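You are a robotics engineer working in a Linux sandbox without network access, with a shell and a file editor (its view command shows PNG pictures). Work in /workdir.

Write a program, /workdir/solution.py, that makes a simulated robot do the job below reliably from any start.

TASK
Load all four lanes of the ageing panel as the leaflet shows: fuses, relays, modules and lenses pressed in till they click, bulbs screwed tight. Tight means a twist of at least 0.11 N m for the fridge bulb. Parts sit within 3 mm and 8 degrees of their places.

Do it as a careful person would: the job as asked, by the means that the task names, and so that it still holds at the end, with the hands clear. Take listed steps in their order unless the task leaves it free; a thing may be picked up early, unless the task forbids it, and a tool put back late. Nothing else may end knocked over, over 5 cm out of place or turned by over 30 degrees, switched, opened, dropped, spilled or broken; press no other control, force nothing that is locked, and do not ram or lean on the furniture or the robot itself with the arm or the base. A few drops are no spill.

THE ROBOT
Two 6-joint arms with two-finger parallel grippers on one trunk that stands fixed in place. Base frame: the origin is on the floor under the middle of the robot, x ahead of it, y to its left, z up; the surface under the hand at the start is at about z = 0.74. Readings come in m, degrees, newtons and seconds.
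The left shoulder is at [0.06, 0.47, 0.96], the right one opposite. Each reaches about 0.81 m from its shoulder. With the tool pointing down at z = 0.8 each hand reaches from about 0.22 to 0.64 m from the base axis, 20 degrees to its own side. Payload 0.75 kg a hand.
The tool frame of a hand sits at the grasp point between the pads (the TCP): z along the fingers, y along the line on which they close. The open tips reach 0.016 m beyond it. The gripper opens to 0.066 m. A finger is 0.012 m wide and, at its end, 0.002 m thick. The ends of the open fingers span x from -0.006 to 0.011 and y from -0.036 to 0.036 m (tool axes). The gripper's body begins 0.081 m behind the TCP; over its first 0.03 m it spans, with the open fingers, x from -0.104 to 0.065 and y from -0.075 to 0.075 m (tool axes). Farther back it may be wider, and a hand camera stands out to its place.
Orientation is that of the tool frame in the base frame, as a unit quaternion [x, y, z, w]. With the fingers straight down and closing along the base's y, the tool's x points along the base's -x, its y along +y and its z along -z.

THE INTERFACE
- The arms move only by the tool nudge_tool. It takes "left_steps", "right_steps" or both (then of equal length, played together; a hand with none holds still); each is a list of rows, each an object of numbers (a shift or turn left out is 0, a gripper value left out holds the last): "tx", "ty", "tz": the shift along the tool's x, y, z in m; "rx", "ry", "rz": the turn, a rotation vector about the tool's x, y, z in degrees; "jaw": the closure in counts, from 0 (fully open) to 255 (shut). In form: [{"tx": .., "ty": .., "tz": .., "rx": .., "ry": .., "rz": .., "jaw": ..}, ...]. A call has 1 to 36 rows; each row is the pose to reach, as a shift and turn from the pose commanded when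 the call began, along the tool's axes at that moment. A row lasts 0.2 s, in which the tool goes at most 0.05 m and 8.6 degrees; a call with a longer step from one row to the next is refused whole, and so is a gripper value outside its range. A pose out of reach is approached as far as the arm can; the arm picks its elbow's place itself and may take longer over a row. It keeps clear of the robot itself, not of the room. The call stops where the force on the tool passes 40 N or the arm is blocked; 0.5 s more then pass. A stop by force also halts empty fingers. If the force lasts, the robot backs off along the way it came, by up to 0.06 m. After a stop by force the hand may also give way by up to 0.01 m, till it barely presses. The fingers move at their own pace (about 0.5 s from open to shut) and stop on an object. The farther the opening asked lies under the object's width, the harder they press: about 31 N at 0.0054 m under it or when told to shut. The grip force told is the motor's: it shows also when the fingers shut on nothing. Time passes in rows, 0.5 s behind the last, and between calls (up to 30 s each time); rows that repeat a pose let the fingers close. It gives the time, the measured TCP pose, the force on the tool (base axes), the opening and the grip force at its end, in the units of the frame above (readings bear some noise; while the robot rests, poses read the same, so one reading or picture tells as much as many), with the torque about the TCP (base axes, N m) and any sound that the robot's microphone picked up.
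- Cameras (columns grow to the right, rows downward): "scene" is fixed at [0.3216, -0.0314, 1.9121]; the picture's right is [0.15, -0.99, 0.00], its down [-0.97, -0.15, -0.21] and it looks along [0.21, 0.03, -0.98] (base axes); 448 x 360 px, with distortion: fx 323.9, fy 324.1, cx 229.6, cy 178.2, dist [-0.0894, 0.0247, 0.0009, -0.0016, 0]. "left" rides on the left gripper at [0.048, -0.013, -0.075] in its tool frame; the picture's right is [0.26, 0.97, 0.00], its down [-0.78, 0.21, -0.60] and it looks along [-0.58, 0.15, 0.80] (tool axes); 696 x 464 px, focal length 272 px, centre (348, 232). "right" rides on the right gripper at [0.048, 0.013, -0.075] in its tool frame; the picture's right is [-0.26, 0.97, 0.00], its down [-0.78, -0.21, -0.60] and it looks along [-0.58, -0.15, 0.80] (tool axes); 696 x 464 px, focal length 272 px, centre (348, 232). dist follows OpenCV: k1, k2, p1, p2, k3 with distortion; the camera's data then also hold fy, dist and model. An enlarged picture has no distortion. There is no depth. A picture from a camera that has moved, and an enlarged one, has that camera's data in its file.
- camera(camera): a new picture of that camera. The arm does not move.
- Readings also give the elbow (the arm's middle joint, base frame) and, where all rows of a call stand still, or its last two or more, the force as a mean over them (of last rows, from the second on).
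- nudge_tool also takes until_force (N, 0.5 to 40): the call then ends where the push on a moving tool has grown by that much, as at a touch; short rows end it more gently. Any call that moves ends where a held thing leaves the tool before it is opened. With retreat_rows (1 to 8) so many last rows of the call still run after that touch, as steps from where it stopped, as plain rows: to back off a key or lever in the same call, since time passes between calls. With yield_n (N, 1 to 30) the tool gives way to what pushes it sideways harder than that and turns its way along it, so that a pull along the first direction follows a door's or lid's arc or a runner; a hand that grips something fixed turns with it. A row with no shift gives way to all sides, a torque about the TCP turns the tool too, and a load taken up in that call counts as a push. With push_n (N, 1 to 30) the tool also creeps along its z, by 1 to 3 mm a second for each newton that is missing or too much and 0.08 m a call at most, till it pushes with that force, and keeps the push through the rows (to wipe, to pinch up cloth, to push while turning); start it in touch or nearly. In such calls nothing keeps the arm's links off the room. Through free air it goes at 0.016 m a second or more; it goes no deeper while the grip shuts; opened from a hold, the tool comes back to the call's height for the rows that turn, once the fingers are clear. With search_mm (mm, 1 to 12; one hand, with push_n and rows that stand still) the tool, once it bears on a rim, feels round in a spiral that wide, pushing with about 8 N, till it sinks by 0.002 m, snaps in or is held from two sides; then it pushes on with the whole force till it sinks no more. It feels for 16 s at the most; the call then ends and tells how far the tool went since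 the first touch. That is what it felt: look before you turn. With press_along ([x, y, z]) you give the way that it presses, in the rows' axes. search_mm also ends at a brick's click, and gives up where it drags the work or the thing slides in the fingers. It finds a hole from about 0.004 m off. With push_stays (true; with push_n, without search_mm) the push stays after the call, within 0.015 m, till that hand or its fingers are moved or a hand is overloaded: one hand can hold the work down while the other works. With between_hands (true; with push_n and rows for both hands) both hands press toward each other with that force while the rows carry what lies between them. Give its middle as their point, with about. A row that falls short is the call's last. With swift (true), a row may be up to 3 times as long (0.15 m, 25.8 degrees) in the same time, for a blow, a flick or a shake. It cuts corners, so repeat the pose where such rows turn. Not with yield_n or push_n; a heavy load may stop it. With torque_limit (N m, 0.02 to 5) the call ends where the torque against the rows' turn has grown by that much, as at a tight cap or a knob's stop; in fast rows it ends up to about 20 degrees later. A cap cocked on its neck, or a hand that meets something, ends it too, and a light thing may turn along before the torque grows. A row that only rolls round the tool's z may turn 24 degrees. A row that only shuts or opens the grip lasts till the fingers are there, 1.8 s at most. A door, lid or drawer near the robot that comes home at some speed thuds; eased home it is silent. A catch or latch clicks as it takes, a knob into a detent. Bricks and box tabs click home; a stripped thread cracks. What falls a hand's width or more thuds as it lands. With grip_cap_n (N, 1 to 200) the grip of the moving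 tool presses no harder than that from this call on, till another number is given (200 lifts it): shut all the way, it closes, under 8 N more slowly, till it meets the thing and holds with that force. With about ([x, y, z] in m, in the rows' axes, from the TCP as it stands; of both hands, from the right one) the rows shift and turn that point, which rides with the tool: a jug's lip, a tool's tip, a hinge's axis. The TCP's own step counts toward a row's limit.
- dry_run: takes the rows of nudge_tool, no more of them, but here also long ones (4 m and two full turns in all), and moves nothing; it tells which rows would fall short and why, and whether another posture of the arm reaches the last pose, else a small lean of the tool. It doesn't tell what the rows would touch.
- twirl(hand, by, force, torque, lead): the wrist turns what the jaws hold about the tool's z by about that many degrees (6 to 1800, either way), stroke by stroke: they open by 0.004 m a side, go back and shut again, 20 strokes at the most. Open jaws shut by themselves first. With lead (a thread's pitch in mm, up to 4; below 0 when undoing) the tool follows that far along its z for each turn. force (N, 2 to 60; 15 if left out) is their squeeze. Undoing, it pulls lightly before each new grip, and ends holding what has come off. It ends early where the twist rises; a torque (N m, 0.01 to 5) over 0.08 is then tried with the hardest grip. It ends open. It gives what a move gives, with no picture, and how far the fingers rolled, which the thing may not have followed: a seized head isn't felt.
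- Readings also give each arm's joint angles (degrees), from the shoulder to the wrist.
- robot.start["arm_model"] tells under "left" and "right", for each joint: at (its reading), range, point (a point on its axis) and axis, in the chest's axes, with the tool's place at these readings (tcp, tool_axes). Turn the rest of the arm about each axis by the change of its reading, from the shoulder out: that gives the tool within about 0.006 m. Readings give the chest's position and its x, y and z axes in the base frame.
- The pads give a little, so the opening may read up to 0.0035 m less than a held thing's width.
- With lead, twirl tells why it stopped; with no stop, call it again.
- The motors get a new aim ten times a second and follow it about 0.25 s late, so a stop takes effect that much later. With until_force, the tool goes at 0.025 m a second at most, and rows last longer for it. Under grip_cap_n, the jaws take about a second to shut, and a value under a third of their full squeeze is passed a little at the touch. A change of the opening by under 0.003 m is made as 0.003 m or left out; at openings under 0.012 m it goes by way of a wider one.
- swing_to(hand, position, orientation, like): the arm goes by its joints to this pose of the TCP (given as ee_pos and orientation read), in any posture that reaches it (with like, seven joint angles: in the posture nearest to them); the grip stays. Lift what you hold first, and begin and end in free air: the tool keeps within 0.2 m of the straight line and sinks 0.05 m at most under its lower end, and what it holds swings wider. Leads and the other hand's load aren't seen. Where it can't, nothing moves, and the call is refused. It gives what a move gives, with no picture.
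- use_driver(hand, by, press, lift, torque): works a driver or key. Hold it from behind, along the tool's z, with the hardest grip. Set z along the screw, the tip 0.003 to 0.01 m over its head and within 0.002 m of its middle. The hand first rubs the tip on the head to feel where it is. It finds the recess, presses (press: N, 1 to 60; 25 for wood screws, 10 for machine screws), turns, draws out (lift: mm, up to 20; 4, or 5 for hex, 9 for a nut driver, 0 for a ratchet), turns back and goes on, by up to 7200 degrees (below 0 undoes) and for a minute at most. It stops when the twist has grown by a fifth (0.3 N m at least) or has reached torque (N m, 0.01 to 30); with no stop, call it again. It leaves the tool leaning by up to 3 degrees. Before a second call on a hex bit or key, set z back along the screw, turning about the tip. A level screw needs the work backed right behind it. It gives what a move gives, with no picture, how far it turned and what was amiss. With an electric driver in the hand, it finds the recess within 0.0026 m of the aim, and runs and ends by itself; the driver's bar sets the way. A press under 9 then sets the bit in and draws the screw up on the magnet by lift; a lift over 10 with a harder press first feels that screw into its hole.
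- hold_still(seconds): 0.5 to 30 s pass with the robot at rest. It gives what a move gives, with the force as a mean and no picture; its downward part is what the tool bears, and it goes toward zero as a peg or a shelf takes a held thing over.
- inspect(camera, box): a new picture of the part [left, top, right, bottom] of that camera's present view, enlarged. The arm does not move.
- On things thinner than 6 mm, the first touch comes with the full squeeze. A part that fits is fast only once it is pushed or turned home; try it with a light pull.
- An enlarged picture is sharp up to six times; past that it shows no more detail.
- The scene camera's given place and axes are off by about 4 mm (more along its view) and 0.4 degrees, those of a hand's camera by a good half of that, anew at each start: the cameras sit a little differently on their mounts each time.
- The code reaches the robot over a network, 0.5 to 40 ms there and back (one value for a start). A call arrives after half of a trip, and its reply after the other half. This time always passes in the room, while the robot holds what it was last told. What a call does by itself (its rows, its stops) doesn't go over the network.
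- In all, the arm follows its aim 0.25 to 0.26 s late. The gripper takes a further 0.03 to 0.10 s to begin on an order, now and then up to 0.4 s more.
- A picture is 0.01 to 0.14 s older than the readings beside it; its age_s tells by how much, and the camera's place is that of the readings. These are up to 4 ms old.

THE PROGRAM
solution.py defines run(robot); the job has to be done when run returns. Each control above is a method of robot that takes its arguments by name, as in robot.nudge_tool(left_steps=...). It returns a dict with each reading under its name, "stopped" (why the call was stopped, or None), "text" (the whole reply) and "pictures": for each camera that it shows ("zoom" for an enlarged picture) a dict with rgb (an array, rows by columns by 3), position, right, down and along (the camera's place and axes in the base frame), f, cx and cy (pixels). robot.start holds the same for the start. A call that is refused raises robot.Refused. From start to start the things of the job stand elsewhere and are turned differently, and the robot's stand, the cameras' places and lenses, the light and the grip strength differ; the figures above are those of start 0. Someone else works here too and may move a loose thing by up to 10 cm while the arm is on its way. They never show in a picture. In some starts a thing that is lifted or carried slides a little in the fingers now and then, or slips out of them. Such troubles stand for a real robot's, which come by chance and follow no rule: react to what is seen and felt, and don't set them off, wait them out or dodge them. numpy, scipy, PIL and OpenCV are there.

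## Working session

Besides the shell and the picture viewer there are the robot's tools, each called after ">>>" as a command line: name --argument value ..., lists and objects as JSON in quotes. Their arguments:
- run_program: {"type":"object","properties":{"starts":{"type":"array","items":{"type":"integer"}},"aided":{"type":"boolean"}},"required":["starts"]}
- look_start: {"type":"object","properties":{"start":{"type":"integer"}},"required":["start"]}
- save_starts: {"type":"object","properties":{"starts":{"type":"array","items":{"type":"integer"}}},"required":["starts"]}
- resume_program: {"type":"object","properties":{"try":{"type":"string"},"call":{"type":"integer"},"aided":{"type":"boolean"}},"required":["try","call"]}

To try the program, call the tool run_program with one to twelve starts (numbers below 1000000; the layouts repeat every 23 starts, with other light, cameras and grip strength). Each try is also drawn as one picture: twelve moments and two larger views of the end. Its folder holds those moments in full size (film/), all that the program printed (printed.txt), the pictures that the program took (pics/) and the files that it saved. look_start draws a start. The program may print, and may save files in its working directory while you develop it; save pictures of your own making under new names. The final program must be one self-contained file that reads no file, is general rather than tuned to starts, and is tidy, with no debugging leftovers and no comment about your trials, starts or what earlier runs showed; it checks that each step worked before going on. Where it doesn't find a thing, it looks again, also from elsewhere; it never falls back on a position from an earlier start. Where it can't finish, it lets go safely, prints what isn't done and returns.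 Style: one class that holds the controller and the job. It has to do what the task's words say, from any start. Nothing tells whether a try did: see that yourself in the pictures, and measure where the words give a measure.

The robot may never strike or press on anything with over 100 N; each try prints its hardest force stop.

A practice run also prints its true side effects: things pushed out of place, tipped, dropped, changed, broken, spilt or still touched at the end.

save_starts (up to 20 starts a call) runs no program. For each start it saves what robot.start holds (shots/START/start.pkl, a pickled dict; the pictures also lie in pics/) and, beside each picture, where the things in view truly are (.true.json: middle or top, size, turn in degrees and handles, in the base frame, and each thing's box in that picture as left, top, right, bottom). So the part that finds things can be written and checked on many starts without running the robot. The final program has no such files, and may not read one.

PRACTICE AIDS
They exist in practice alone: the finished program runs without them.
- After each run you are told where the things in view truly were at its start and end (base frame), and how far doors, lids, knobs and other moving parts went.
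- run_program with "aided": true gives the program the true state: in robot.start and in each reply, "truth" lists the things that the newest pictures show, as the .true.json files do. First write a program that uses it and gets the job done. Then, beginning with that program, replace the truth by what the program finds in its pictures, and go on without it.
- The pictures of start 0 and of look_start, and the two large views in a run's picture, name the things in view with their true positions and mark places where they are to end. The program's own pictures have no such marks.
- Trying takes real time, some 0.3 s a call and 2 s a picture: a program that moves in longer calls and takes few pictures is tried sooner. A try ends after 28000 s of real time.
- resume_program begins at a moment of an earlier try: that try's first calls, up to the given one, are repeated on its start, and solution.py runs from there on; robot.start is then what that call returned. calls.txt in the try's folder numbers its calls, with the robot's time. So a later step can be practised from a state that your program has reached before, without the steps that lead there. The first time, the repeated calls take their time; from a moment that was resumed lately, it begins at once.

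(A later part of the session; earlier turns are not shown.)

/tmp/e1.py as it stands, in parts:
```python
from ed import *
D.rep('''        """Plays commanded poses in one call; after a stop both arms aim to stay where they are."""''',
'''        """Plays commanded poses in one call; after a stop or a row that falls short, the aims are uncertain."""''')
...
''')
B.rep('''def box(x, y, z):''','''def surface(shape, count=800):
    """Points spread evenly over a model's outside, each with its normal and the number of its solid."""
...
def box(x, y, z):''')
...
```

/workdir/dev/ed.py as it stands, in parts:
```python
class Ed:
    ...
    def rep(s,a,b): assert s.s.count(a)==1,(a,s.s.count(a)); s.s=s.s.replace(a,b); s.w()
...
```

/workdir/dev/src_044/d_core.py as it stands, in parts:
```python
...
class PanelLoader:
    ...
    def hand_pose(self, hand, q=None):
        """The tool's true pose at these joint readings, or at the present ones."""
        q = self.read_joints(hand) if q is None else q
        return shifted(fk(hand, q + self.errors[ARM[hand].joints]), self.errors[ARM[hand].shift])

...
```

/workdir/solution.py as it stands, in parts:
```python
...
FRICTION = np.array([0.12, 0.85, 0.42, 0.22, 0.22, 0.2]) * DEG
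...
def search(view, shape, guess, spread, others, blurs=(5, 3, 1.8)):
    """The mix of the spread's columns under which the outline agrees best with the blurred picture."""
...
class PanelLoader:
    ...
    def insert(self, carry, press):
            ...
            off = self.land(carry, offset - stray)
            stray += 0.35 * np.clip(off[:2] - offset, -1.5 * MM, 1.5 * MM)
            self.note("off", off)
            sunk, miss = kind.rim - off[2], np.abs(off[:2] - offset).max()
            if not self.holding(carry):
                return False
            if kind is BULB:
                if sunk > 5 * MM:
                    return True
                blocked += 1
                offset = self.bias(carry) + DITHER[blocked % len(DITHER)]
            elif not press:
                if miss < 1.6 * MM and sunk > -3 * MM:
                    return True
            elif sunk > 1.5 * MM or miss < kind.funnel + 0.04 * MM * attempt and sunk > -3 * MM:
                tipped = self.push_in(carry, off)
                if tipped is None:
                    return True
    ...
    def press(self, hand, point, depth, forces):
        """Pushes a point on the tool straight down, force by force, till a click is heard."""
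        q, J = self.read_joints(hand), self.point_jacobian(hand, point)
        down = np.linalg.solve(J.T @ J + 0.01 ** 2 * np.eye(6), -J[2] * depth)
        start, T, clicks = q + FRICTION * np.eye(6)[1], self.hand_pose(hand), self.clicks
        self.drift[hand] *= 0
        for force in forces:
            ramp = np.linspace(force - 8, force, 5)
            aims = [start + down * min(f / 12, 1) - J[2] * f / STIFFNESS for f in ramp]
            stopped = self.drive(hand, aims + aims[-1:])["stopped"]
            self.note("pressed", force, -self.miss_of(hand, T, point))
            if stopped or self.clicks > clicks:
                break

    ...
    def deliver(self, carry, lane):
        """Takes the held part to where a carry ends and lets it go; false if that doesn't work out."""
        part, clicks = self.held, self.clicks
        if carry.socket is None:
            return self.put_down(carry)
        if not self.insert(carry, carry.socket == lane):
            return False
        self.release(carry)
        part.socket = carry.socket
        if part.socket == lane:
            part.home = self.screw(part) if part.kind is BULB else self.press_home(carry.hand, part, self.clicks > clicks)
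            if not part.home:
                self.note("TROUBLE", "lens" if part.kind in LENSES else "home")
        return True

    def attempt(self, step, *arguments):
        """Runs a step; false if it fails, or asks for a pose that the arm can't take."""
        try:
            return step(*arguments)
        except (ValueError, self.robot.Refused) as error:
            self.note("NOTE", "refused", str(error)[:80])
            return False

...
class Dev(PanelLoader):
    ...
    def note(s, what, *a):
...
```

```bash
cd /workdir && cat src/a_geo.py src/b_vis.py
```

```text
"""Loads the four lanes of the ageing panel: fuses, relays, modules, lenses and bulbs."""
from types import SimpleNamespace as Record

import cv2
import numpy as np
from scipy.spatial import ConvexHull
from scipy.spatial.transform import Rotation

MM = 1e-3
DEG = np.pi / 180
UP = np.array([0.0, 0.0, 1.0])
TABLE_Z = 0.74


# ---------------------------------------------------------------- poses

def rx(a):
    c, s = np.cos(a), np.sin(a)
    return np.array([[1, 0, 0], [0, c, -s], [0, s, c]])


def ry(a):
    c, s = np.cos(a), np.sin(a)
    return np.array([[c, 0, s], [0, 1, 0], [-s, 0, c]])


def rz(a):
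    c, s = np.cos(a), np.sin(a)
    return np.array([[c, -s, 0], [s, c, 0], [0, 0, 1]])


def rotm(v):
    return Rotation.from_rotvec(v).as_matrix()


def rotvec(R):
    return Rotation.from_matrix(R).as_rotvec()


def pose(R=np.eye(3), p=(0, 0, 0)):
    T = np.eye(4)
    T[:3, :3], T[:3, 3] = R, p
    return T


def inv(T):
    return pose(T[:3, :3].T, -T[:3, :3].T @ T[:3, 3])


def apply(T, points):
    return np.asarray(points) @ T[:3, :3].T + T[:3, 3]


def shifted(T, shift):
    return pose(T[:3, :3], T[:3, 3] + shift)


def exp6(d):
    return pose(rotm(d[3:]), d[:3])


def log6(T):
    return np.r_[T[:3, 3], rotvec(T[:3, :3])]


def adjoint(T):
    R = T[:3, :3]
    return np.block([[R, np.cross(T[:3, 3], R.T).T], [np.zeros((3, 3)), R]])


def between(A, B, step, turn):
    """Poses from A (left out) to B, at most so far and so much turned from one to the next."""
    shift, spin = B[:3, 3] - A[:3, 3], rotvec(B[:3, :3] @ A[:3, :3].T)
    n = int(max(np.linalg.norm(shift) / step, np.linalg.norm(spin) / turn)) + 1
    return [pose(rotm(spin * t) @ A[:3, :3], A[:3, 3] + shift * t) for t in np.arange(1, n + 1) / n]


def nearest(poses, T):
    """The one of these poses that is turned most like another."""
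    return min(poses, key=lambda other: np.abs(other - T)[:3, :3].sum())


def mm_deg(shift, turn):
    return np.r_[np.broadcast_to(shift, 3) * MM, np.broadcast_to(turn, 3) * DEG]


def tool(p, yaw=0.0, lean=0.0):
    """A hand's pose: fingers down, leaning ahead by so many degrees, then turned about the vertical."""
    return pose(rz(yaw * DEG) @ ry(-lean * DEG) @ np.diag([-1.0, 1, -1]), p)


# ---------------------------------------------------------------- arms

SIDE = {"left": -1.0, "right": 1.0}
SHOULDER = {hand: np.array([0.06, -0.47 * side, 0.96]) for hand, side in SIDE.items()}
UPPER_ARM, CRANK, FOREARM, HAND = np.hypot(0.3, 0.05955), np.arctan2(0.05955, 0.3), 0.3, 0.1997
JOINT_LOW = np.array([-175, -104, 2, -175, -105, -175]) * DEG
JOINT_HIGH = np.array([175, 70, 178, 175, 126, 175]) * DEG
FRICTION = np.array([0.12, 0.85, 0.42, 0.22, 0.22, 0.2]) * DEG
STIFFNESS = np.array([70.0, 265, 270, 25, 100, 10])
MOUNT = {"left": exp6([0.048, -0.013, -0.0753, -0.544, -0.417, 1.264]),
         "right": exp6([0.048, 0.013, -0.0753, -0.449, -0.5815, 1.7595])}
JAW_SPAN = 0.0661


def chain(hand, q):
    """The tool's pose at these joint angles, with each joint's axis and a point on it."""
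    side, shoulder = SIDE[hand], SHOULDER[hand]
    waist = rz(side * q[0])
    elbow = shoulder + UPPER_ARM * (waist @ ry(q[1] + CRANK))[:, 2]
    forearm = waist @ ry(q[1] + q[2]) @ rz(side * q[3])
    wrist = elbow + FOREARM * forearm[:, 2]
    R = forearm @ ry(q[4]) @ rz(side * q[5])
    axes = [side * UP, waist[:, 1], waist[:, 1], side * forearm[:, 2], forearm[:, 1], side * R[:, 2]]
    return pose(R, wrist + HAND * R[:, 2]), np.array(axes), np.array([shoulder, shoulder, elbow, wrist, wrist, wrist])


def fk(hand, q):
    return chain(hand, q)[0]


def jacobian(hand, q, point):
    """How a point that rides with the tool shifts, and how the tool turns, with each joint."""
    _, axes, origins = chain(hand, q)
    return np.vstack([np.cross(axes, point - origins).T, axes.T])


def ik(hand, T):
    """Joint angles for a pose of the tool, elbow up; None beyond the arm's length."""
    side = SIDE[hand]
    d = T[:3, 3] - HAND * T[:3, 2] - SHOULDER[hand]
    cos = (d @ d - UPPER_ARM ** 2 - FOREARM ** 2) / (2 * UPPER_ARM * FOREARM)
    if abs(cos) > 1:
        return None
    bend, bearing = np.arccos(cos), np.arctan2(d[1], d[0])
    lift = np.arctan2(np.hypot(d[0], d[1]), d[2]) - np.arctan2(FOREARM * np.sin(bend), UPPER_ARM + FOREARM * cos)
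    M = (rz(bearing) @ ry(lift + bend)).T @ T[:3, :3]
    return np.array([side * bearing, lift - CRANK, bend + CRANK, side * np.arctan2(M[1, 2], M[0, 2]),
                     np.arccos(np.clip(M[2, 2], -1, 1)), side * np.arctan2(M[2, 1], -M[2, 0])])


def sag(hand, q):
    """How far the joints hang below their aims under the arm's weight."""
    T = fk(hand, q)
    reach = np.linalg.norm((T[:3, 3] - HAND / 2 * T[:3, 2] - SHOULDER[hand])[:2])
    return np.array([0, 1.1 + 3.1 * (reach - 0.5), 0.5, 0, 0, 0]) * DEG


# ---------------------------------------------------------------- shapes, in mm

def solid(corners, top, side=None, glossy=False, creases=True):
    """A convex body from its corners, with the colours that it shows facing up and facing sideways.
    A glossy body mirrors what is near it, so any step of tone counts as its edge. Without creases,
    only its silhouette counts."""
    V = np.array(corners, float) * MM
    hull = ConvexHull(V)
    planes, face = np.unique(hull.equations.round(6) + 0.0, axis=0, return_inverse=True)
    edges = [(*np.delete(triangle, k), face[i], face[j]) for i, triangle in enumerate(hull.simplices)
             for k, j in enumerate(hull.neighbors[i]) if i < j and face[i] != face[j]]
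    middle = (V.min(0) + V.max(0)) / 2
    return Record(V=V, planes=planes, edges=np.array(edges), middle=middle, glossy=glossy, creases=creases,
                  radius=np.linalg.norm(V - middle, axis=1).max(), top=np.array(top, float),
                  side=0.68 * np.array(top) if side is None else np.array(side, float))


def model(solids):
    """Solids gathered into one thing, with the ends of all edges and the planes that meet there."""
    ends = [np.vstack([s.V[s.edges[:, k]] for s in solids]) for k in (0, 1)]
    faces = [np.vstack([s.planes[s.edges[:, k]] for s in solids]) for k in (2, 3)]
    glossy, creases = np.repeat([(s.glossy, s.creases) for s in solids], [len(s.edges) for s in solids], axis=0).T
    sharp = creases & ((faces[0][:, :3] * faces[1][:, :3]).sum(1) < 0.8)
    return Record(solids=solids, ends=ends, faces=faces, sharp=sharp, glossy=glossy,
                  middle=np.array([s.middle for s in solids]), radius=np.array([s.radius for s in solids]))


def box(x, y, z):
    """The corners of a box; a single number for x or y is a half width."""
    x, y = (np.array([-v, v]) if np.isscalar(v) else v for v in (x, y))
    return np.array([(a, b, c) for a in x for b in y for c in np.atleast_1d(z)], float)


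def lathe(rings, sides=24):
    a = np.arange(sides) * 2 * np.pi / sides
    return np.vstack([np.c_[r * np.cos(a), r * np.sin(a), np.full(sides, z)] for r, z in rings])


def wall(outer, thick, height, crown, chamfer, run):
    """A wall across x with a chamfer on its inner side."""
    profile = [(outer, 0), (outer, height), (outer - crown, height), (outer - thick, height - chamfer),
               (outer - thick, 0)]
    return np.array([(x, y, z) for x, z in profile for y in run])


def frame(half_x, half_y, thick, *profile):
    """The four walls of a socket."""
    across = wall(half_x, thick, *profile, (-half_y, half_y))
    along = wall(half_y, thick, *profile, (thick - half_x, half_x - thick))[:, [1, 0, 2]]
    return [across, across * [-1, 1, 1], along, along * [1, -1, 1]]


LANES = (105, 35, -35, -105)
LAMP_X, RELAY_X, FUSE_X, MODULE_X = 77.04, 28.82, -13.12, -65.09
BOARD_HALF, BOARD_Z = (103.14, 149.85), TABLE_Z + 0.0245


def panel_model():
    """The bare panel, about the middle of the board's top."""
    solids = [solid(box(*BOARD_HALF, (-2.64, 0)), (160, 72, 62)),
              solid(np.vstack([box(106.9, 154.75, (-26, -6.4)), box(103.15, 151, -2.64)]),
                    (200, 200, 205), (125, 130, 135))]
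    for y in LANES:
        lamp, relay, fuse, module = (np.array([x, y, 0]) for x in (LAMP_X, RELAY_X, FUSE_X, MODULE_X))
        solids += [solid(box(13.86, 21.97, (0, 1.98)) + lamp, (240, 236, 226)),
                   solid(lathe([(13.54, 1), (13.54, 21.08)]) + lamp, (252, 250, 246), (178, 170, 162)),
                   solid(lathe([(7.12, 20), (7.12, 21.1)]) + lamp, (85, 62, 22), (85, 62, 22)),
                   solid(box((-68.96, 80.75), (y - 31.08, y - 27.92), (-1, 0.05)), (200, 115, 60), (200, 115, 60))]
        solids += [solid(w + relay, (185, 190, 200)) for w in frame(14.54, 17.56, 3.1, 8.9, 1.8, 2.43)]
        solids += [solid(w + module, (250, 245, 228), (195, 180, 155))
                   for w in frame(24.71, 15.72, 2.29, 5.2, 1.63, 1.63)]
        jaw = wall(10.39, 2.92, 13.76, 1.63, 2.8, (14.46, 23.55))
        for end in (1, -1):
            solids += [solid(w * [1, end, 1] + fuse, (205, 160, 60), (125, 55, 18))
                       for w in (jaw, jaw * [-1, 1, 1], box(7.47, (14.46, 23.55), (0, 3.78)))]
            solids.append(solid(box(5.73, (26.42, 29.11), (0, 8.46)) * [1, end, 1] + fuse, (68, 68, 72), (35, 30, 30)))
    return model(solids)


FINGER = [np.array(corners) for corners in (
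    [(-0.7, -0.1, 15.2), (-0.7, 0.8, 15.2), (9, 0.4, 16.3), (9, 1.3, 16.3), (-20.8, 5.5, -40.2), (-20.8, 22.5, -40.2),
     (20.4, 8.2, -40.2), (20.4, 25.3, -40.2), (-26.5, 7.1, -55.7), (-26.5, 24.1, -55.7), (23.6, 10.4, -55.7),
     (23.6, 27.4, -55.7)],
    [(-14, 7.9, -55.7), (-14, 24.9, -55.7), (-14, 9.8, -71.1), (-14, 26.9, -71.1), (20.2, 8.1, -39.1),
     (20.2, 25.1, -39.1), (29.6, 10, -49.3), (29.6, 27, -49.3), (29.6, 11.4, -60.8), (29.6, 28.4, -60.8),
     (14.2, 11.7, -71.1), (14.2, 28.7, -71.1)])]
TIP = np.array([4.2, 0, 15.7]) * MM
TIP_CORNERS = np.array([(-0.7, 0, 15.2), (9, 0, 16.3)]) * MM


def finger_model(opening):
    """Both fingers in the tool's frame."""
    return model([solid((corners + [0, opening / 2 / MM, 0]) * [1, side, 1], (38, 40, 40), (38, 40, 40))
                  for side in (1, -1) for corners in FINGER])


# ---------------------------------------------------------------- laying shapes on pictures

TABLE_COLOUR = np.array([143.0, 174, 154])
TONE_AXES = np.array([[0.2, 0.2, 0.2], [0.7, -0.7, 0], [0.4, 0.4, -0.8]])


def tone(rgb):
    """Lightness and two hues on a log scale, so that light and colour cast only shift them."""
    return (np.log(rgb + 12.0) @ TONE_AXES.T).astype(np.float32)


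def project(view, points):
    return points[..., :2] / np.maximum(points[..., 2:], 1e-3) * view.f + view.centre


def rays_of(view, uv):
    return np.c_[(uv - view.centre) / view.f, np.ones(len(uv))]


def lookup(image, uv):
    flat = uv.reshape(-1, uv.shape[-2], 2).astype(np.float32)
    found = cv2.remap(image, flat, None, cv2.INTER_LINEAR, borderMode=cv2.BORDER_REPLICATE)
    return found.reshape(*uv.shape[:-1], -1)


def cast(view, uv, things):
    """Depth and colour at these pixels of things given as (model, pose in the camera's frame)."""
    rays = rays_of(view, uv)
    unit = rays / np.linalg.norm(rays, axis=1)[:, None]
    depth, colour = np.full(len(rays), np.inf), np.tile(TABLE_COLOUR, (len(rays), 1))
    for shape, T in things:
        R, eye, middles = T[:3, :3], inv(T)[:3, 3], apply(T, shape.middle)
        outside = (middles ** 2).sum(1) - shape.radius ** 2
        near = middles @ unit.T > np.where(outside > 0, np.sqrt(np.abs(outside)), -np.inf)[:, None]
        for i in np.flatnonzero(near.any(1)):
            body, k = shape.solids[i], np.flatnonzero(near[i])
            normals = body.planes[:, :3] @ R.T
            slope = rays[k] @ normals.T
            slope[np.abs(slope) < 1e-12] = 1e-12
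            t = -(body.planes[:, :3] @ eye + body.planes[:, 3]) / slope
            entries = np.where(slope < 0, t, -np.inf)
            face, entry = entries.argmax(1), entries.max(1)
            hit = (entry < np.where(slope > 0, t, np.inf).min(1)) & (entry > 0) & (entry < depth[k])
            depth[k[hit]] = entry[hit]
            upward = np.clip(normals[face[hit]] @ view.T[2, :3], 0, 1)
            colour[k[hit]] = body.side + upward[:, None] * (body.top - body.side)
    return depth, colour


def outline(view, shape, T, others, spacing=3.0, gap=1.3, most=900):
    """Points on a model's visible edges, with the step of tone to be expected across each."""
    eye = np.r_[inv(T)[:3, 3], 1]
    front = [planes @ eye > 0 for planes in shape.faces]
    shown = (front[0] != front[1]) | (front[0] & shape.sharp)
    A, B = (apply(T, end[shown]) for end in shape.ends)
    rough = np.linalg.norm(A - B, axis=1) / np.maximum((A[:, 2] + B[:, 2]) / 2, 0.05) * view.f
    exact = np.linalg.norm(project(view, A) - project(view, B), axis=1)
    length = np.minimum(np.where(np.minimum(A[:, 2], B[:, 2]) > 0.02, exact, rough), 3000)
    stops = np.cumsum(length)
    at = np.arange(spacing / 2, stops[-1], spacing)
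    k = np.searchsorted(stops, at)
    P = B[k] + ((stops[k] - at) / length[k])[:, None] * (A - B)[k]
    uv = project(view, P)
    keep = np.flatnonzero((P[:, 2] > 0.02) & ((uv > 3) & (uv < view.size - 4)).all(1))
    keep = keep[::1 + len(keep) // (4 * most)]
    k, P, uv = k[keep], P[keep], uv[keep]
    normal = (project(view, P + 1e-3 * (B - A)[k]) - uv)[:, ::-1] * [1, -1]
    normal /= np.linalg.norm(normal, axis=1)[:, None] + 1e-12
    depth, colour = cast(view, np.vstack([uv, uv + gap * normal, uv - gap * normal]), [(shape, T), *others])
    _, plus, minus = tone(colour).reshape(3, -1, 3)
    size = np.linalg.norm(plus - minus, axis=1)
    keep = np.flatnonzero((depth[:len(P)] > P[:, 2] - 0.15 * MM) & (size > 0.13))
    if len(keep) > most:
        keep = keep[np.linspace(0, len(keep) - 1, most).astype(int)]
    return Record(P=P[keep], uv=uv[keep], normal=normal[keep], size=size[keep],
                  glossy=shape.glossy[shown][k][keep], step=(plus - minus)[keep] / size[keep, None])


def agreement(seen, edge):
    """How well steps of tone in the picture agree with the expected ones, from 0 to 1."""
    size = np.linalg.norm(seen, axis=-1)
    along = np.maximum((seen * edge.step).sum(-1), 0)
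    cos = along / (size + 1e-6)
    return np.where(edge.glossy, size / (size + 0.1), cos * cos * along / (along + 0.05 + 0.15 * edge.size))


def edge_marks(view, edge, reach):
    """For each point of an outline the likeliest offsets of its edge in the picture, and their weights."""
    offsets = np.arange(-reach - 2, reach + 3.0)
    line, tangent = edge.uv + offsets[:, None, None] * edge.normal, edge.normal[:, ::-1] * [1, -1]
    rgb = sum(lookup(view.rgb, line + k * tangent) for k in (-1.2, 0, 1.2)) / 3
    tones, slope = tone(rgb), np.linalg.norm(rgb[2:] - rgb[:-2], axis=-1)
    before, here, after = slope[:-2], slope[1:-1], slope[2:]
    weight = agreement(tones[4:] - tones[:-4], edge) * ((here > before) & (here >= after))
    weight *= np.clip(here / (0.03 * rgb[2:-2].mean(-1) + 2) - 1, 0, 1)
    at = offsets[2:-2, None] + 0.5 * (before - after) / np.minimum(before - 2 * here + after, -1e-6)
    best = np.argsort(-weight, axis=0)[:4]
    return np.take_along_axis(at, best, 0).T, np.take_along_axis(weight, best, 0).T


def edge_jacobian(view, edge):
    """How far each point of an outline moves across its edge as the thing shifts and turns."""
    across = np.c_[edge.normal, -(edge.normal * edge.P[:, :2]).sum(1) / edge.P[:, 2]] * view.f / edge.P[:, 2:]
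    return np.c_[across, np.cross(edge.P, across)]


def spread_at(T, shift, turn):
    """Ways in which a pose may be off, by so many mm and degrees along and about the axes of frame T."""
    size = mm_deg(shift, turn)
    return (adjoint(T) * size)[:, size > 0]


def search(view, shape, guess, spread, others, blurs=(5, 3, 1.8)):
    """The mix of the spread's columns under which the outline agrees best with the blurred picture."""
    rng, n = np.random.default_rng(0), spread.shape[1]
    best, mixes = np.zeros(n), rng.normal(size=(1500, n)) * 1.2
    mixes[0] = 0
    for blur in blurs:
        shift = exp6(spread @ best)
        edge = outline(view, shape, shift @ guess, others, spacing=4, gap=max(1.3, blur / 2), most=260)
        if len(edge.P) < 10:
            break
        image = tone(cv2.GaussianBlur(view.rgb, (0, 0), blur))
        points = apply(inv(shift), edge.P).astype(np.float32)
        J = edge_jacobian(view, edge) @ spread
        scatter = np.linalg.cholesky(np.linalg.inv(J.T @ J / len(J) / (0.5 * blur) ** 2 + 6 * np.eye(n)))
        for _ in range(3):
            moves = (mixes @ spread.T).astype(np.float32)
            uv = project(view, points @ rotm(-moves[:, 3:]).astype(np.float32) + moves[:, None, :3])
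            seen = lookup(image, uv + blur * edge.normal) - lookup(image, uv - blur * edge.normal)
            elite = mixes[np.argsort(0.002 * (mixes ** 2).sum(1) - agreement(seen, edge).mean(1))[:24]]
            best = elite[0]
            one, other = elite[rng.integers(24, size=(2, 400))]
            mixes = np.vstack([elite, elite[(24 * rng.random(400) ** 2).astype(int)]
                               + 0.4 * (one - other) * rng.random((400, 1))
                               + rng.normal(size=(400, n)) @ scatter.T / np.sqrt(n / 2)])
    return best


def fit(view, shape, guess, spread, others=(), wide=True):
    """Lays a model on a picture: its pose in the camera's frame and the share of its edges that were found."""
    n = spread.shape[1]
    mix = search(view, shape, guess, spread, others) if wide else np.zeros(n)
    for reach in (8, 4, 3):
        edge = outline(view, shape, exp6(spread @ mix) @ guess, others)
        if len(edge.P) < 12:
            return Record(T=guess, share=0.0, count=0, info=np.zeros((6, 6)), edge=edge)
        at, weight = edge_marks(view, edge, reach)
        J6 = edge_jacobian(view, edge)
        J, change = J6 @ spread, np.zeros(n)
        for width in np.geomspace(reach / 2, max(0.6, reach / 6), 8):
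            w = weight * np.exp(-0.5 * ((at - (J @ change)[:, None]) / width) ** 2)
            w *= min(1.0, 60 / len(J)) / (0.6 * width) ** 2 / (w.sum(1, keepdims=True) + 0.15)
            change = np.linalg.solve(J.T @ (J * w.sum(1)[:, None]) + np.eye(n), J.T @ (w * at).sum(1) - mix)
        mix = mix + change
    edge.hit = (weight * (np.abs(at - (J @ change)[:, None]) < 1.2)).max(1) > 0.25
    return Record(T=exp6(spread @ mix) @ guess, share=edge.hit.mean(), count=int(edge.hit.sum()),
                  info=J6.T @ (J6 * w.sum(1)[:, None]), edge=edge)
```

```bash
cd /workdir && cat src/d_core.py src/x_dev.py
```

```text
# The unknowns of the calibration: the panel's pose, the scene camera's error and each arm's errors.
PANEL, SCENE = slice(0, 6), slice(6, 12)
ARM = {hand: Record(joints=slice(k, k + 6), shift=slice(k + 6, k + 9), mount=slice(k + 9, k + 15))
       for hand, k in (("left", 12), ("right", 27))}
ARM_SPREAD = np.r_[np.array([1.2, 0.6, 0.6, 3, 1.2, 3]) * DEG, [MM] * 3, mm_deg(2, 0.2)]
SPREAD = np.r_[mm_deg((15, 15, 0.3), (0.02, 0.02, 2.0)), mm_deg((4, 4, 8), 0.4), ARM_SPREAD, ARM_SPREAD]
PARK = {"left": tool((0.3, 0.42, 0.93), -10), "right": tool((0.3, -0.42, 0.93), 10)}
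ASIDE = {"left": tool((0.27, 0.5, 1.0)), "right": tool((0.08, -0.69, 1.0), -85)}
OVERLOOK = {"left": tool((0.3, 0.12, 1.05), -35, 5), "right": tool((0.3, -0.12, 1.05), 15, 5)}
LOOKOUTS = {"left": [tool((0.42, 0.25, 0.92), -20, 0), tool((0.56, 0.25, 0.93), -20, 25),
                     tool((0.42, 0.1, 0.92), -50, 5), tool((0.3, 0.2, 0.95), -20, -15)],
            "right": [tool((0.35, -0.42, 0.95), 0, -12), tool((0.55, -0.42, 0.93), 0, 10),
                      tool((0.42, -0.15, 0.92), 30, 0), tool((0.3, -0.12, 0.95), 20, -15)]}
TILES = grid((0.32, 0.52, 0.72), np.arange(-0.6, 0.5, 0.2))
STATIONS = [(0.35, 0.0), (0.35, -0.06), (0.35, 0.06), (0.31, -0.03), (0.35, -0.12), (0.31, 0.1), (0.35, 0.14),
            (0.35, -0.2), (0.35, 0.22)]
DITHER = np.array([(0, 0), (-0.7, 0), (0.7, 0), (0, 0.7), (0, -0.7), (-1.3, 0), (1.3, 0), (0, 1.3), (0, -1.3)]) * MM
FUSE_BIAS, RELAY_BIAS = np.array([-0.5, 0, 0, 0.7]) * MM, 1.2 * MM
FRAME_BIAS, BULB_BIAS = np.array([-0.5, -0.35]) * MM, np.array([-0.9, 0.1]) * MM
GAP = 0.011
REGRASP = 6.0
BULB_GRIP, BULB_OPENING, BULB_PITCH, BULB_TWIST = 20, 0.04, 0.0028, 0.15


class PanelLoader:
    """Drives both arms and does the job."""

    def __init__(self, robot):
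        self.robot = robot
        self.reading = robot.start
        self.aim = {hand: self.read_pose(hand) for hand in SIDE}
        self.errors = np.zeros(len(SPREAD))
        self.covariance = np.diag(SPREAD ** 2)
        self.sightings = []
        self.panel_shape, self.panel_guess = panel_model(), None
        self.drift = {hand: np.zeros(6) for hand in SIDE}
        self.parked, self.astray = set(), set()
        self.parts, self.racks, self.mirages = [], [], []
        self.surveys = 0
        self.carry = self.held = None
        self.clicks = 0

    def call(self, control, **arguments):
        """Works one of the robot's controls and listens for a click."""
        reply = getattr(self.robot, control)(**arguments)
        self.clicks += "snap" in reply["text"] or "click" in reply["text"]
        return reply

    # ------------------------------------------------------------ where things truly are

    def read_pose(self, hand):
        return pose(Rotation.from_quat(self.reading[hand + "_orientation"]).as_matrix(), self.reading[hand + "_ee_pos"])

    def read_joints(self, hand):
        q = ik(hand, self.read_pose(hand))
        return np.delete(self.reading[hand + "_joint angles"], 2) * DEG if q is None else q

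    def opening(self, hand):
        return self.reading[hand + "_grip_width"]

    def hand_pose(self, hand, q=None):
        """The tool's true pose at these joint readings, or at the present ones."""
        q = self.read_joints(hand) if q is None else q
        return shifted(fk(hand, q + self.errors[ARM[hand].joints]), self.errors[ARM[hand].shift])

    def joints_for(self, hand, T):
        """The joint readings at which the tool truly has this pose."""
        q = ik(hand, shifted(T, -self.errors[ARM[hand].shift]))
        return None if q is None else q - self.errors[ARM[hand].joints]

    def mount(self, hand):
        return MOUNT[hand] @ exp6(self.errors[ARM[hand].mount])

    def panel_pose(self):
        return self.panel_guess @ exp6(self.errors[PANEL])

    def camera_pose(self, view):
        """The true pose of a view's camera, and how it depends on the calibration."""
        J = np.zeros((6, len(SPREAD)))
        if view.camera == "scene":
            J[:, SCENE] = np.eye(6)
            return view.given @ exp6(self.errors[SCENE]), J
        arm = ARM[view.camera]
        T = self.hand_pose(view.camera, view.q) @ self.mount(view.camera)
        into_camera = np.kron(np.eye(2), T[:3, :3].T)
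        J[:, arm.joints] = into_camera @ jacobian(view.camera, view.q + self.errors[arm.joints], T[:3, 3])
        J[:, arm.shift] = into_camera[:, :3]
        J[:, arm.mount] = np.eye(6)
        return T, J

    def expected(self, view, thing):
        """Where the panel or the fingers should lie in a view's frame, and how that depends on the calibration."""
        if thing == "fingers":
            J = np.zeros((6, len(SPREAD)))
            J[:, ARM[view.camera].mount] = -np.eye(6)
            return inv(self.mount(view.camera)), J
        camera, J = self.camera_pose(view)
        T, J = inv(camera) @ self.panel_pose(), -J
        J[:, PANEL] = adjoint(T)
        return T, J

    def doubt(self, J):
        """The spread of a pose in a camera's frame that depends on the calibration in this way."""
        return np.linalg.cholesky(J @ self.covariance @ J.T + np.diag(mm_deg(0.3, 0.12) ** 2))

    def recalibrate(self):
        """Refits the calibration to all sightings of the panel and the fingers."""
        for _ in range(2):
            H, g = np.diag(SPREAD ** -2.0), -self.errors / SPREAD ** 2
            for s in self.sightings:
                T, J = self.expected(s.view, s.thing)
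                miss = log6(s.T @ inv(T))
                weight = s.info / (1 + miss @ s.info @ miss / 25)
                H += J.T @ weight @ J
                g += J.T @ weight @ miss
            self.covariance = np.linalg.inv(H)
            self.errors = self.errors + self.covariance @ g

    def sight(self, view, thing, others=()):
        """Finds the panel or the fingers in a view and lets that improve the calibration."""
        guess, J = self.expected(view, thing)
        shape = view.fingers[0][0] if thing == "fingers" else self.panel_shape
        found = fit(view, shape, guess, self.doubt(J), others)
        if found.share < 0.4 or found.count < 60:
            return None
        info = np.linalg.solve(np.eye(6) + found.info * mm_deg(0.15, 0.06) ** 2, found.info)
        place = Record(camera=view.camera, given=view.given, q=view.q)
        self.sightings.append(Record(view=place, thing=thing, T=found.T, info=info))
        del self.sightings[22:-60]
        self.recalibrate()
        view.T = self.camera_pose(view)[0]
        return found

    def look(self, camera, window=None):
        """A new picture, or an enlarged part of one, with the camera's true pose."""
        if window is None:
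            picture = self.call("camera", camera=camera)["pictures"][camera]
        else:
            picture = self.call("inspect", camera=camera, box=window)["pictures"]["zoom"]
        rgb = np.asarray(picture["rgb"], np.float32)
        axes = Rotation.from_matrix(np.transpose([picture[k] for k in ("right", "down", "along")])).as_matrix()
        view = Record(camera=camera, rgb=rgb, size=np.array(rgb.shape[1::-1]), f=picture["f"],
                      centre=np.array([picture["cx"], picture["cy"]]) - 0.5, given=pose(axes, picture["position"]),
                      q=None, fingers=[])
        if camera in SIDE:
            view.q = self.read_joints(camera)
            view.fingers = [(finger_model(self.opening(camera)), inv(self.mount(camera)))]
        view.T = self.camera_pose(view)[0]
        view.tones = balance(view)
        return view

    def look_down_at(self, point, half):
        """An enlarged picture from the scene camera that shows so much to each side of a point."""
        picture = self.robot.start["pictures"]["scene"]
        p = np.array([picture[k] for k in ("right", "down", "along")]) @ (np.asarray(point) - picture["position"])
        size = np.array(picture["rgb"].shape[1::-1])
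        reach = np.minimum(half / p[2] * picture["f"] * size / size.min(), size / 2)
        middle = np.clip(p[:2] / p[2] * picture["f"] + [picture["cx"], picture["cy"]], reach, size - reach)
        return self.look("scene", [int(v) for v in np.r_[middle - reach, middle + reach]])

    # ------------------------------------------------------------ moving

    def swing(self, hand, T):
        """Goes by the joints to a pose in free air; this also makes the commanded pose known."""
        q = self.joints_for(hand, T)
        if q is None:
            raise ValueError("the pose is out of reach")
        q = q - sag(hand, q)
        aim = fk(hand, q)
        self.reading = self.call("swing_to", hand=hand, position=aim[:3, 3].tolist(),
                                 orientation=Rotation.from_matrix(aim[:3, :3]).as_quat().tolist(),
                                 like=(np.insert(q, 2, 0) / DEG).tolist())
        self.aim[hand] = aim
        self.astray.discard(hand)

    def send(self, hand, aims, opening=None, **options):
        """Plays commanded poses in one call; after a stop both arms aim to stay where they are."""
        rows = []
        for aim in aims:
            step = log6(inv(self.aim[hand]) @ aim) / [1, 1, 1, DEG, DEG, DEG]
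            rows.append(dict(zip(("tx", "ty", "tz", "rx", "ry", "rz"), step.tolist())))
            if opening is not None:
                rows[-1]["jaw"] = float(np.clip(255 * (1 - opening / JAW_SPAN), 0, 255))
        self.reading = self.call("nudge_tool", **{hand + "_steps": rows}, **options)
        self.aim[hand] = aims[-1]
        if self.reading["stopped"]:
            self.aim, self.astray = {arm: self.resting_aim(arm) for arm in SIDE}, set(SIDE)
        return self.reading

    def resting_aim(self, hand):
        q = self.read_joints(hand)
        return fk(hand, q - sag(hand, q))

    def drive(self, hand, aims, opening=None, **options):
        """Plays joint aims, given as the readings in the middle of the joints' friction."""
        poses = [self.aim[hand]]
        for q in aims:
            poses += between(poses[-1], fk(hand, q - sag(hand, q) - self.drift[hand]), 0.048, 8.4 * DEG)
        for k in range(1, len(poses), 36):
            if self.send(hand, poses[k:k + 36], opening, **options)["stopped"]:
                break
        return self.reading

    def lead(self, hand):
        """How far each joint's aim lies ahead of it."""
        q, aim = self.read_joints(hand), ik(hand, self.aim[hand])
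        return np.zeros(6) if aim is None else aim + sag(hand, q) + self.drift[hand] - q

    def follow(self, hand, poses, opening=None, **options):
        """Runs through those of the true poses that are in reach, each joint's aim led ahead by its friction."""
        self.drift[hand] *= 0.5
        last, heading, aims = self.read_joints(hand), np.clip(self.lead(hand) / FRICTION, -1, 1), []
        for q in (self.joints_for(hand, T) for T in poses):
            if q is not None:
                heading = np.clip(heading + (q - last) / (0.15 * DEG), -1, 1)
                aims.append(q + FRICTION * heading)
                last = q
        return self.drive(hand, aims, opening, **options)

    def move(self, hand, *stops, step=0.02, opening=None, **options):
        """Takes the tool in straight lines through true poses."""
        poses = [self.hand_pose(hand)]
        for stop in stops:
            poses += between(poses[-1], stop, step, 6 * DEG)
        return self.follow(hand, poses[1:] + poses[-1:], opening, **options)

    def leads_for(self, hand, change):
        """Leads that take up the friction of the joints that are to turn; the others rest within theirs."""
        resting = np.clip(self.lead(hand), -0.7 * FRICTION, 0.7 * FRICTION) * [0, 1, 0, 0, 0, 0]
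        return np.where(np.abs(change) > 0.03 * DEG, np.sign(change) * FRICTION, resting)

    def turn_joints(self, hand, change):
        """Turns joints by a little, and learns from the outcome how far their aims have drifted."""
        start = self.read_joints(hand)
        self.drive(hand, [start + change + self.leads_for(hand, change)] * 2)
        turned, lead = self.read_joints(hand) - start, self.lead(hand)
        due = np.where(np.abs(turned) > 0.35 * FRICTION, np.sign(turned) * FRICTION, np.clip(lead, -FRICTION, FRICTION))
        self.drift[hand] += np.clip(due - lead, -0.4 * DEG, 0.4 * DEG)

    def joint_change(self, hand, point, miss, limits):
        """A change of the joints that makes up for a miss of a point on the tool, by as few heavy ones as will do."""
        J = self.point_jacobian(hand, point) / limits[:, None]
        for joints in ([0, 3, 4, 5], [0, 1, 3, 4, 5], range(6)):
            change, part = np.zeros(6), J[:, joints]
            change[joints] = np.linalg.solve(part.T @ part + np.eye(len(joints)) / (1.5 * DEG) ** 2,
                                             part.T @ (miss / limits))
            if np.abs(J @ change - miss / limits).max() < 0.7:
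                break
        return change

    def align(self, hand, T, point, within, height, tries=8):
        """Brings a point that rides with the tool to its place; returns what is left of the miss."""
        limits = np.r_[within, within, height, 1.3 * DEG, 1.3 * DEG, within / 0.04]
        for attempt in range(tries + 1):
            miss = self.miss_of(hand, T, point)
            self.note("al", miss)
            if attempt == tries or self.bearing(hand) or (np.abs(miss) < limits * (1 + 0.1 * attempt)).all():
                return miss
            self.turn_joints(hand, 0.8 * self.joint_change(hand, point, miss, limits))

    def bearing(self, hand):
        """Whether the tool bears on something with more force than the joints' friction can feign."""
        return self.reading[hand + "_force"][2] > 22

    def miss_of(self, hand, T, point):
        now = self.hand_pose(hand)
        return np.r_[apply(T, point) - apply(now, point), rotvec(T[:3, :3] @ now[:3, :3].T)]

    def point_jacobian(self, hand, point):
        q = self.read_joints(hand)
        return jacobian(hand, q, apply(fk(hand, q), point))

    def poise(self, hand, T, point, within, tries=6):
        """Turns the lighter joints till sinking the shoulder alone would bring a point on the tool to its place."""
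        limits = np.r_[within, within, 0.3 * MM, 1.3 * DEG, 1.3 * DEG, within / 0.04]
        for attempt in range(tries + 1):
            miss, sinking = self.miss_of(hand, T, point), self.point_jacobian(hand, point)[:, 1]
            height, left = -miss[2], miss - sinking * miss[2] / sinking[2]
            self.note("al", left + np.eye(6)[2] * height)
            if attempt == tries or height > 0.6 * MM and (np.abs(left) < limits * (1 + 0.15 * attempt)).all():
                return height
            change = 0.8 * self.joint_change(hand, point, left, limits)
            below = height - change[1] * sinking[2]
            change[1] = (4 * MM - below) / sinking[2] if below < 1.5 * MM else 0
            self.turn_joints(hand, change)

    def lower(self, hand, point, depth, force):
        """Sinks a point on the tool by the shoulder alone, and leaves it bearing down lightly."""
        q, lever = self.read_joints(hand), -self.point_jacobian(hand, point)[2, 1]
        first = np.clip(self.lead(hand)[1], 0, FRICTION[1])
        last = FRICTION[1] + depth / lever + lever * force / STIFFNESS[1]
        self.drift[hand] *= 0.3
        return self.drive(hand, [q + np.eye(6)[1] * (first + t * (last - first)) for t in (0.25, 0.5, 0.75, 1, 1)])

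    def lift(self, hand, point, height):
        """Raises a point on the tool by the shoulder alone."""
        q, lever = self.read_joints(hand), -self.point_jacobian(hand, point)[2, 1]
        self.drift[hand] *= 0.3
        return self.drive(hand, [q - np.eye(6)[1] * (FRICTION[1] + t * height / lever) for t in (0, 0.5, 1, 1)])

    def relax(self, hand):
        """Aims at the pose that the tool has, so that it presses on nothing."""
        self.drift[hand] *= 0.5
        self.drive(hand, [self.read_joints(hand)] * 2)

    def set_jaws(self, hand, opening, **options):
        return self.send(hand, [self.aim[hand]], opening, **options)

    def rise(self, hand, height):
        return self.move(hand, shifted(self.hand_pose(hand), height * UP), step=0.008)

    def travel(self, hand, T, opening=None):
        """Goes by the joints to a pose, hopping over the things on the way."""
        self.parked.discard(hand)
        if hand in self.astray:
            self.swing(hand, shifted(self.hand_pose(hand), 0.012 * UP))
        start, end = self.read_joints(hand), self.joints_for(hand, T)
        if end is None:
            raise ValueError("the pose is out of reach")
        points = hand_points(self.opening(hand), opening or self.opening(hand))
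        if self.held:
            points = np.vstack([points, apply(self.held.T, np.vstack(self.held.kind.shape.ends))])
        heights = cv2.dilate(relief(self.things()), np.ones((15, 15)))
        reach = np.array([0.6, 0.6, 0.45, 0.12, 0.2, 0.12])
        n = int(np.linalg.norm((end - start) * reach) / (0.025 if self.held else 0.035)) + 2
        poses = [self.hand_pose(hand, q) for q in np.linspace(start, end, n)]
        need = np.array([max(0.0, 0.015 - clearance(heights, points, at)) for at in poses])
        apart = np.abs(np.arange(n) - np.arange(n)[:, None])
        lifts = (need - 0.012 * np.maximum(apart - 1, 0)).max(1)
        way = [shifted(at, lift * UP) for at, lift in zip(poses, lifts)]
        way = between(poses[0], way[0], 0.012, 1) + way + way[-1:] + between(way[-1], T, 0.01, 1)
        return self.follow(hand, way, opening)

    def park(self, hand):
        if hand not in self.parked:
            self.travel(hand, PARK[hand])
            self.parked.add(hand)

    def park_other(self, hand):
        self.park("left" if hand == "right" else "right")

    def find_panel(self):
        """Looks for the panel from above, and else with one hand's camera after the other."""
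        for camera in ("scene", *SIDE):
            if camera == "scene":
                view = self.look_down_at(np.r_[(TABLE_LOW + TABLE_HIGH) / 2, TABLE_Z], 0.6)
            else:
                self.swing(camera, OVERLOOK[camera])
                view = self.look(camera)
                self.swing(camera, ASIDE[camera])
            guesses, shares = board_poses(view), []
            if guesses and camera == "scene":
                view = self.look_down_at(guesses[0][:3, 3], 0.19)
            for self.panel_guess in guesses:
                T, J = self.expected(view, "panel")
                shares.append(fit(view, self.panel_shape, T, self.doubt(J), view.fingers).share)
            self.note("panel", camera, shares, guesses and log6(guesses[0]))
            if guesses:
                self.panel_guess = guesses[np.argmax(shares)]
                if self.sight(view, "panel", view.fingers):
                    return
        raise LookupError("the panel isn't to be seen")

    def calibrate(self, hand):
        """Looks at the panel from several sides."""
        stands = {"right": [(-110, -90, 150, 0, 15), (-60, -150, 110, 70, 25), (-30, 20, 90, 10, 45),
                            (-110, 70, 75, 0, 25), (-20, 0, 80, 90, 35), (-60, -130, 80, -25, 20)],
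                  "left": [(-100, 150, 150, -20, 25), (-20, 180, 110, -90, 30), (-30, 130, 100, -10, 48),
                           (20, 150, 90, -50, 45)]}[hand]
        for x, y, z, yaw, lean in stands:
            self.swing(hand, self.panel_pose() @ tool(np.array([x, y, z]) * MM, yaw, lean))
            view = self.look(hand)
            self.sight(view, "panel", view.fingers)
            self.sight(view, "fingers", [(self.panel_shape, inv(view.T) @ self.panel_pose())])

# ================= development only
import pickle, time, os
np.set_printoptions(precision=3, suppress=True, linewidth=220)
LOGF = None
VIEWS = []
def log(*a):
    global LOGF
    if LOGF is None: LOGF = open('dev.txt', 'w')
    print(*a, file=LOGF, flush=True)
def md(v): return (np.asarray(v) / mm_deg(1, 1)).round(2)
def extra(r):
    skip = ('left', 'right', 'chest', 'time')
    return ' / '.join(l for l in r['text'].split('\n') if not l.startswith(skip) or 'joints allow' not in l and ':' not in l[:24])
CAP = [1700]
class Abort(BaseException): pass
class Spy:
    def __init__(s, robot): s.r = robot; s.start = robot.start; s.Refused = robot.Refused; s.n = 0
    def __getattr__(s, name):
        def f(**k):
            r = getattr(s.r, name)(**k); s.n += 1; s.last = r
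            if s.n > CAP[0]: raise Abort('cap')
            if name in ('camera', 'inspect') and 'heard' in r['text']: log('   #%d' % s.n, 'picture w 0 0', [l for l in r['text'].split('\n') if 'heard' in l])
            if name not in ('camera', 'inspect'):
                h = k.get('hand') or ('left' if 'left_steps' in k else 'right')
                o = {a: (np.round(b, 3).tolist() if isinstance(b, list) else b) for a, b in k.items() if 'steps' not in a and a not in ('hand', 'position', 'orientation', 'like')}
                log('   #%d' % s.n, name[:2], h[0], len(k.get(h + '_steps', [])), o or '', 't', r['time'], 'p', *(np.array(r[h + '_ee_pos']) * 1e3).round(1), 'F', *np.round(r[h + '_force']).astype(int), 'M', *r[h + '_moment'], 'w', round(r[h + '_grip_width'] * 1e3, 1), r[h + '_grip_force'], extra(r))
            return r
        return f
class Dev(PanelLoader):
    def __init__(s, robot): super().__init__(Spy(robot))
    def look(s, camera, window=None):
        v = super().look(camera, window); v.n = s.robot.n
        VIEWS.append({k: a for k, a in vars(v).items() if k not in ('rgb', 'fingers', 'tones')} | {'opening': s.opening(camera) if camera in SIDE else 0, 'tag': getattr(s, 'tag', ''), 'truth': s.robot.last.get('truth')})
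        return v
    def sight(s, view, thing, others=()):
        g = s.expected(view, thing)[0]; f = super().sight(view, thing, others)
        if f: VIEWS[-1].setdefault('fits', []).append(Record(edge=f.edge))
        log('   sight', view.n, thing, None if f is None else ('%.2f %d' % (f.share, f.count), md(log6(f.T @ inv(g)))))
        return f
    def note(s, what, *a):
        if what in ('find', 'held', 'home'):
            p, f, T = a; log('  ', what, p.kind.name, '%.2f %.2f' % (f.share, f.like), md(np.r_[(f.T - T)[:3, 3], rotvec(f.T[:3, :3] @ T[:3, :3].T)]), 'at', (f.T[:3, 3] * 1e3).round(1), [(t['centre'], t['yaw'], t['tilt']) for t in VIEWS[-1]['truth'] or [] if p.kind.name in t['name'] and np.linalg.norm(t['centre'] - f.T[:3, 3]) < 0.022] or '')
            VIEWS[-1].setdefault('fits', []).append(Record(edge=f.edge))
        elif what == 'plan':
            c = a[0]
            if c is None: return log('PLAN none')
            ang = lambda T: 'yaw %.0f lean %.0f q %s' % (np.arctan2(-T[0, 1], T[1, 1]) / DEG, np.arcsin(-T[2, 0]) / DEG, (s.joints_for(c.hand, T) / DEG).round().astype(int).tolist())
            log('PLAN', c.part.kind.name, c.hand, 'cost %.1f' % c.cost, 'from', c.part.T[:3, 3], ang(c.part.T @ c.turn @ c.grasp), 'to', c.socket, c.to[:3, 3], ang(c.to @ c.grasp))
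        else: log('  ', what, *[md(x) if isinstance(x, np.ndarray) and x.shape == (6,) else x for x in a])
        if what == 'TROUBLE':
            s.troubles = getattr(s, 'troubles', []) + [a[0]]
            log('   TRUTH', [(t['name'], t['centre'], t['yaw'], t['tilt']) for t in s.robot.camera(camera='scene').get('truth') or [] if t['tilt'] > 10 or t['centre'][2] < 0.7]); VIEWS.append({'n': s.robot.n, 'camera': 'extra', 'truth': s.robot.last.get('truth')})
            if s.fatal(s.troubles): raise Abort(a[0])
    def fatal(s, t): return len([x for x in t if x != 'lens']) > 4 or len(t) > 8
    def install(s, kind, lane):
        s.save('state_%04d.pkl' % s.robot.n, []); return super().install(kind, lane)
    def save(s, name='state.pkl', views=VIEWS):
        pickle.dump(dict(views=views, racks=[(r is BULB_RACK, T) for r, T in s.racks], errors=s.errors, panel_guess=s.panel_guess, cov=s.covariance, sightings=s.sightings, parts=[dict(vars(p), kind=KINDS.index(p.kind)) for p in s.parts]), open(name, 'wb'))
    def begin(s, hands=SIDE):
        for h in SIDE: s.swing(h, ASIDE[h]); s.parked.add(h)
        s.find_panel()
        for h in hands:
            s.calibrate(h); s.swing(h, ASIDE[h])
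        log('errors', s.errors / SPREAD, 'sd', np.sqrt(np.diag(s.covariance)) / SPREAD); log('panel', log6(s.panel_pose()) * 1e3)
    def lag(s, h):
        q = s.read_joints(h); return ((q - ik(h, s.aim[h]) - sag(h, q)) / DEG).round(2)
    def truth(s, name):
        return [t for t in s.robot.start['truth'] if t['name'] == name]

def run(robot):
    d=Dev(robot)
    try: go(d)
    except Abort as e: log('   NOTE ABORT', e); print('ABORT', e)
    finally: d.save()
```

```bash
cd /workdir && python3 - <<'EOF'
src=open('/tmp/e1.py').read()
head,rest=src.split("B.rep('''def box(x, y, z):'''",1)
open('/tmp/e1a.py','w').write(head)
open('/tmp/e1b.py','w').write("from ed import *\nB.rep('''def box(x, y, z):'''"+rest)
EOF
cp /tmp/e1b.py dev/e1b.py
PYTHONPATH=dev:$PYTHONPATH python3 /tmp/e1a.py && diff dev/src_044/d_core.py src/d_core.py
cat > dev/final.py <<'EOF'
"""Builds the final solution.py from the sources, without the development notes."""
import ast, re, sys, builtins
text = ''.join(open('/workdir/src/%s.py' % n).read() for n in ('a_geo', 'b_vis', 'c_parts', 'd_core', 'e_job'))
lines, out = text.split('\n'), []
for l in lines:
    if l.strip().startswith('self.note('):
        continue
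    out.append(l)
text = '\n'.join(out)
text = text.replace('            if not part.home:\n        return True\n', '        return True\n')
text = text.replace('except (ValueError, self.robot.Refused) as error:', 'except (ValueError, self.robot.Refused):')
text = text.replace('start, T, clicks = q + FRICTION * np.eye(6)[1], self.hand_pose(hand), self.clicks', 'start, clicks = q + FRICTION * np.eye(6)[1], self.clicks')
text = text.replace(', edge=edge)', ')').replace('    edge.hit = (', '    hit = (').replace('edge.hit.', 'hit.')
tree = ast.parse(text)
assert 'note' not in text and 'truth' not in text and 'open(' not in text
for i, l in enumerate(text.split('\n'), 1):
    if len(l) > 120: print('long', i, len(l), l.strip()[:60])
names = re.findall(r'[A-Za-z_][A-Za-z_0-9]*', text)
from collections import Counter
c = Counter(names)
for node in ast.walk(tree):
    if isinstance(node, (ast.FunctionDef, ast.ClassDef)) and c[node.name] < 2 and not node.name.startswith('__'): print('unused def', node.name)
    if isinstance(node, ast.FunctionDef):
        st = {n.id for n in ast.walk(node) if isinstance(n, ast.Name) and isinstance(n.ctx, ast.Store)} | {a.arg for a in node.args.args}
        ld = {n.id for n in ast.walk(node) if isinstance(n, ast.Name) and isinstance(n.ctx, ast.Load)}
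        for n in st - ld - {'_', 'self'}: print('unused local', node.name, n)
for node in tree.body:
    if isinstance(node, ast.Assign):
        for n in ast.walk(node):
            if isinstance(n, ast.Name) and isinstance(n.ctx, ast.Store) and c[n.id] < 2: print('unused global', n.id)
for node in ast.walk(tree):
    if isinstance(node, ast.Call) and getattr(node.func, 'id', '') == 'Record':
        for k in node.keywords:
            if k.arg and not re.search(r'\.%s\b' % k.arg, text): print('unused field', k.arg)
open(sys.argv[1] if len(sys.argv) > 1 else '/workdir/solution.py', 'w').write(text)
print(len(text.split('\n')), 'lines')
EOF
python3 dev/final.py /tmp/fin.py
```

```text
178c178
<         """Plays commanded poses in one call; after a stop both arms aim to stay where they are."""
---
>         """Plays commanded poses in one call; after a stop or a row that falls short, the aims are uncertain."""
188a189,190
>         elif "out of reach" in self.reading["text"]:
>             self.astray.add(hand)
316c318
<         if hand in self.astray:
---
>         if hand in self.astray or np.abs(self.lead(hand)).max() > 2.5 * DEG:
long 406 123 # ----------------------------------------------------------
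long 609 124 spill = unlike(seen[beside], np.median(seen[shown], axis=0))
long 1305 122 return Record(part=part, hand=list(SIDE)[h], grasp=kind.gras
long 1546 122 options.append(Record(worth=len(arc) - costs.mean() - lean /
long 1617 122 part.home = self.screw(part) if part.kind is BULB else self.
long 1689 122 if not self.done(step[lane], lane) and not self.attempt(self
1712 lines
```

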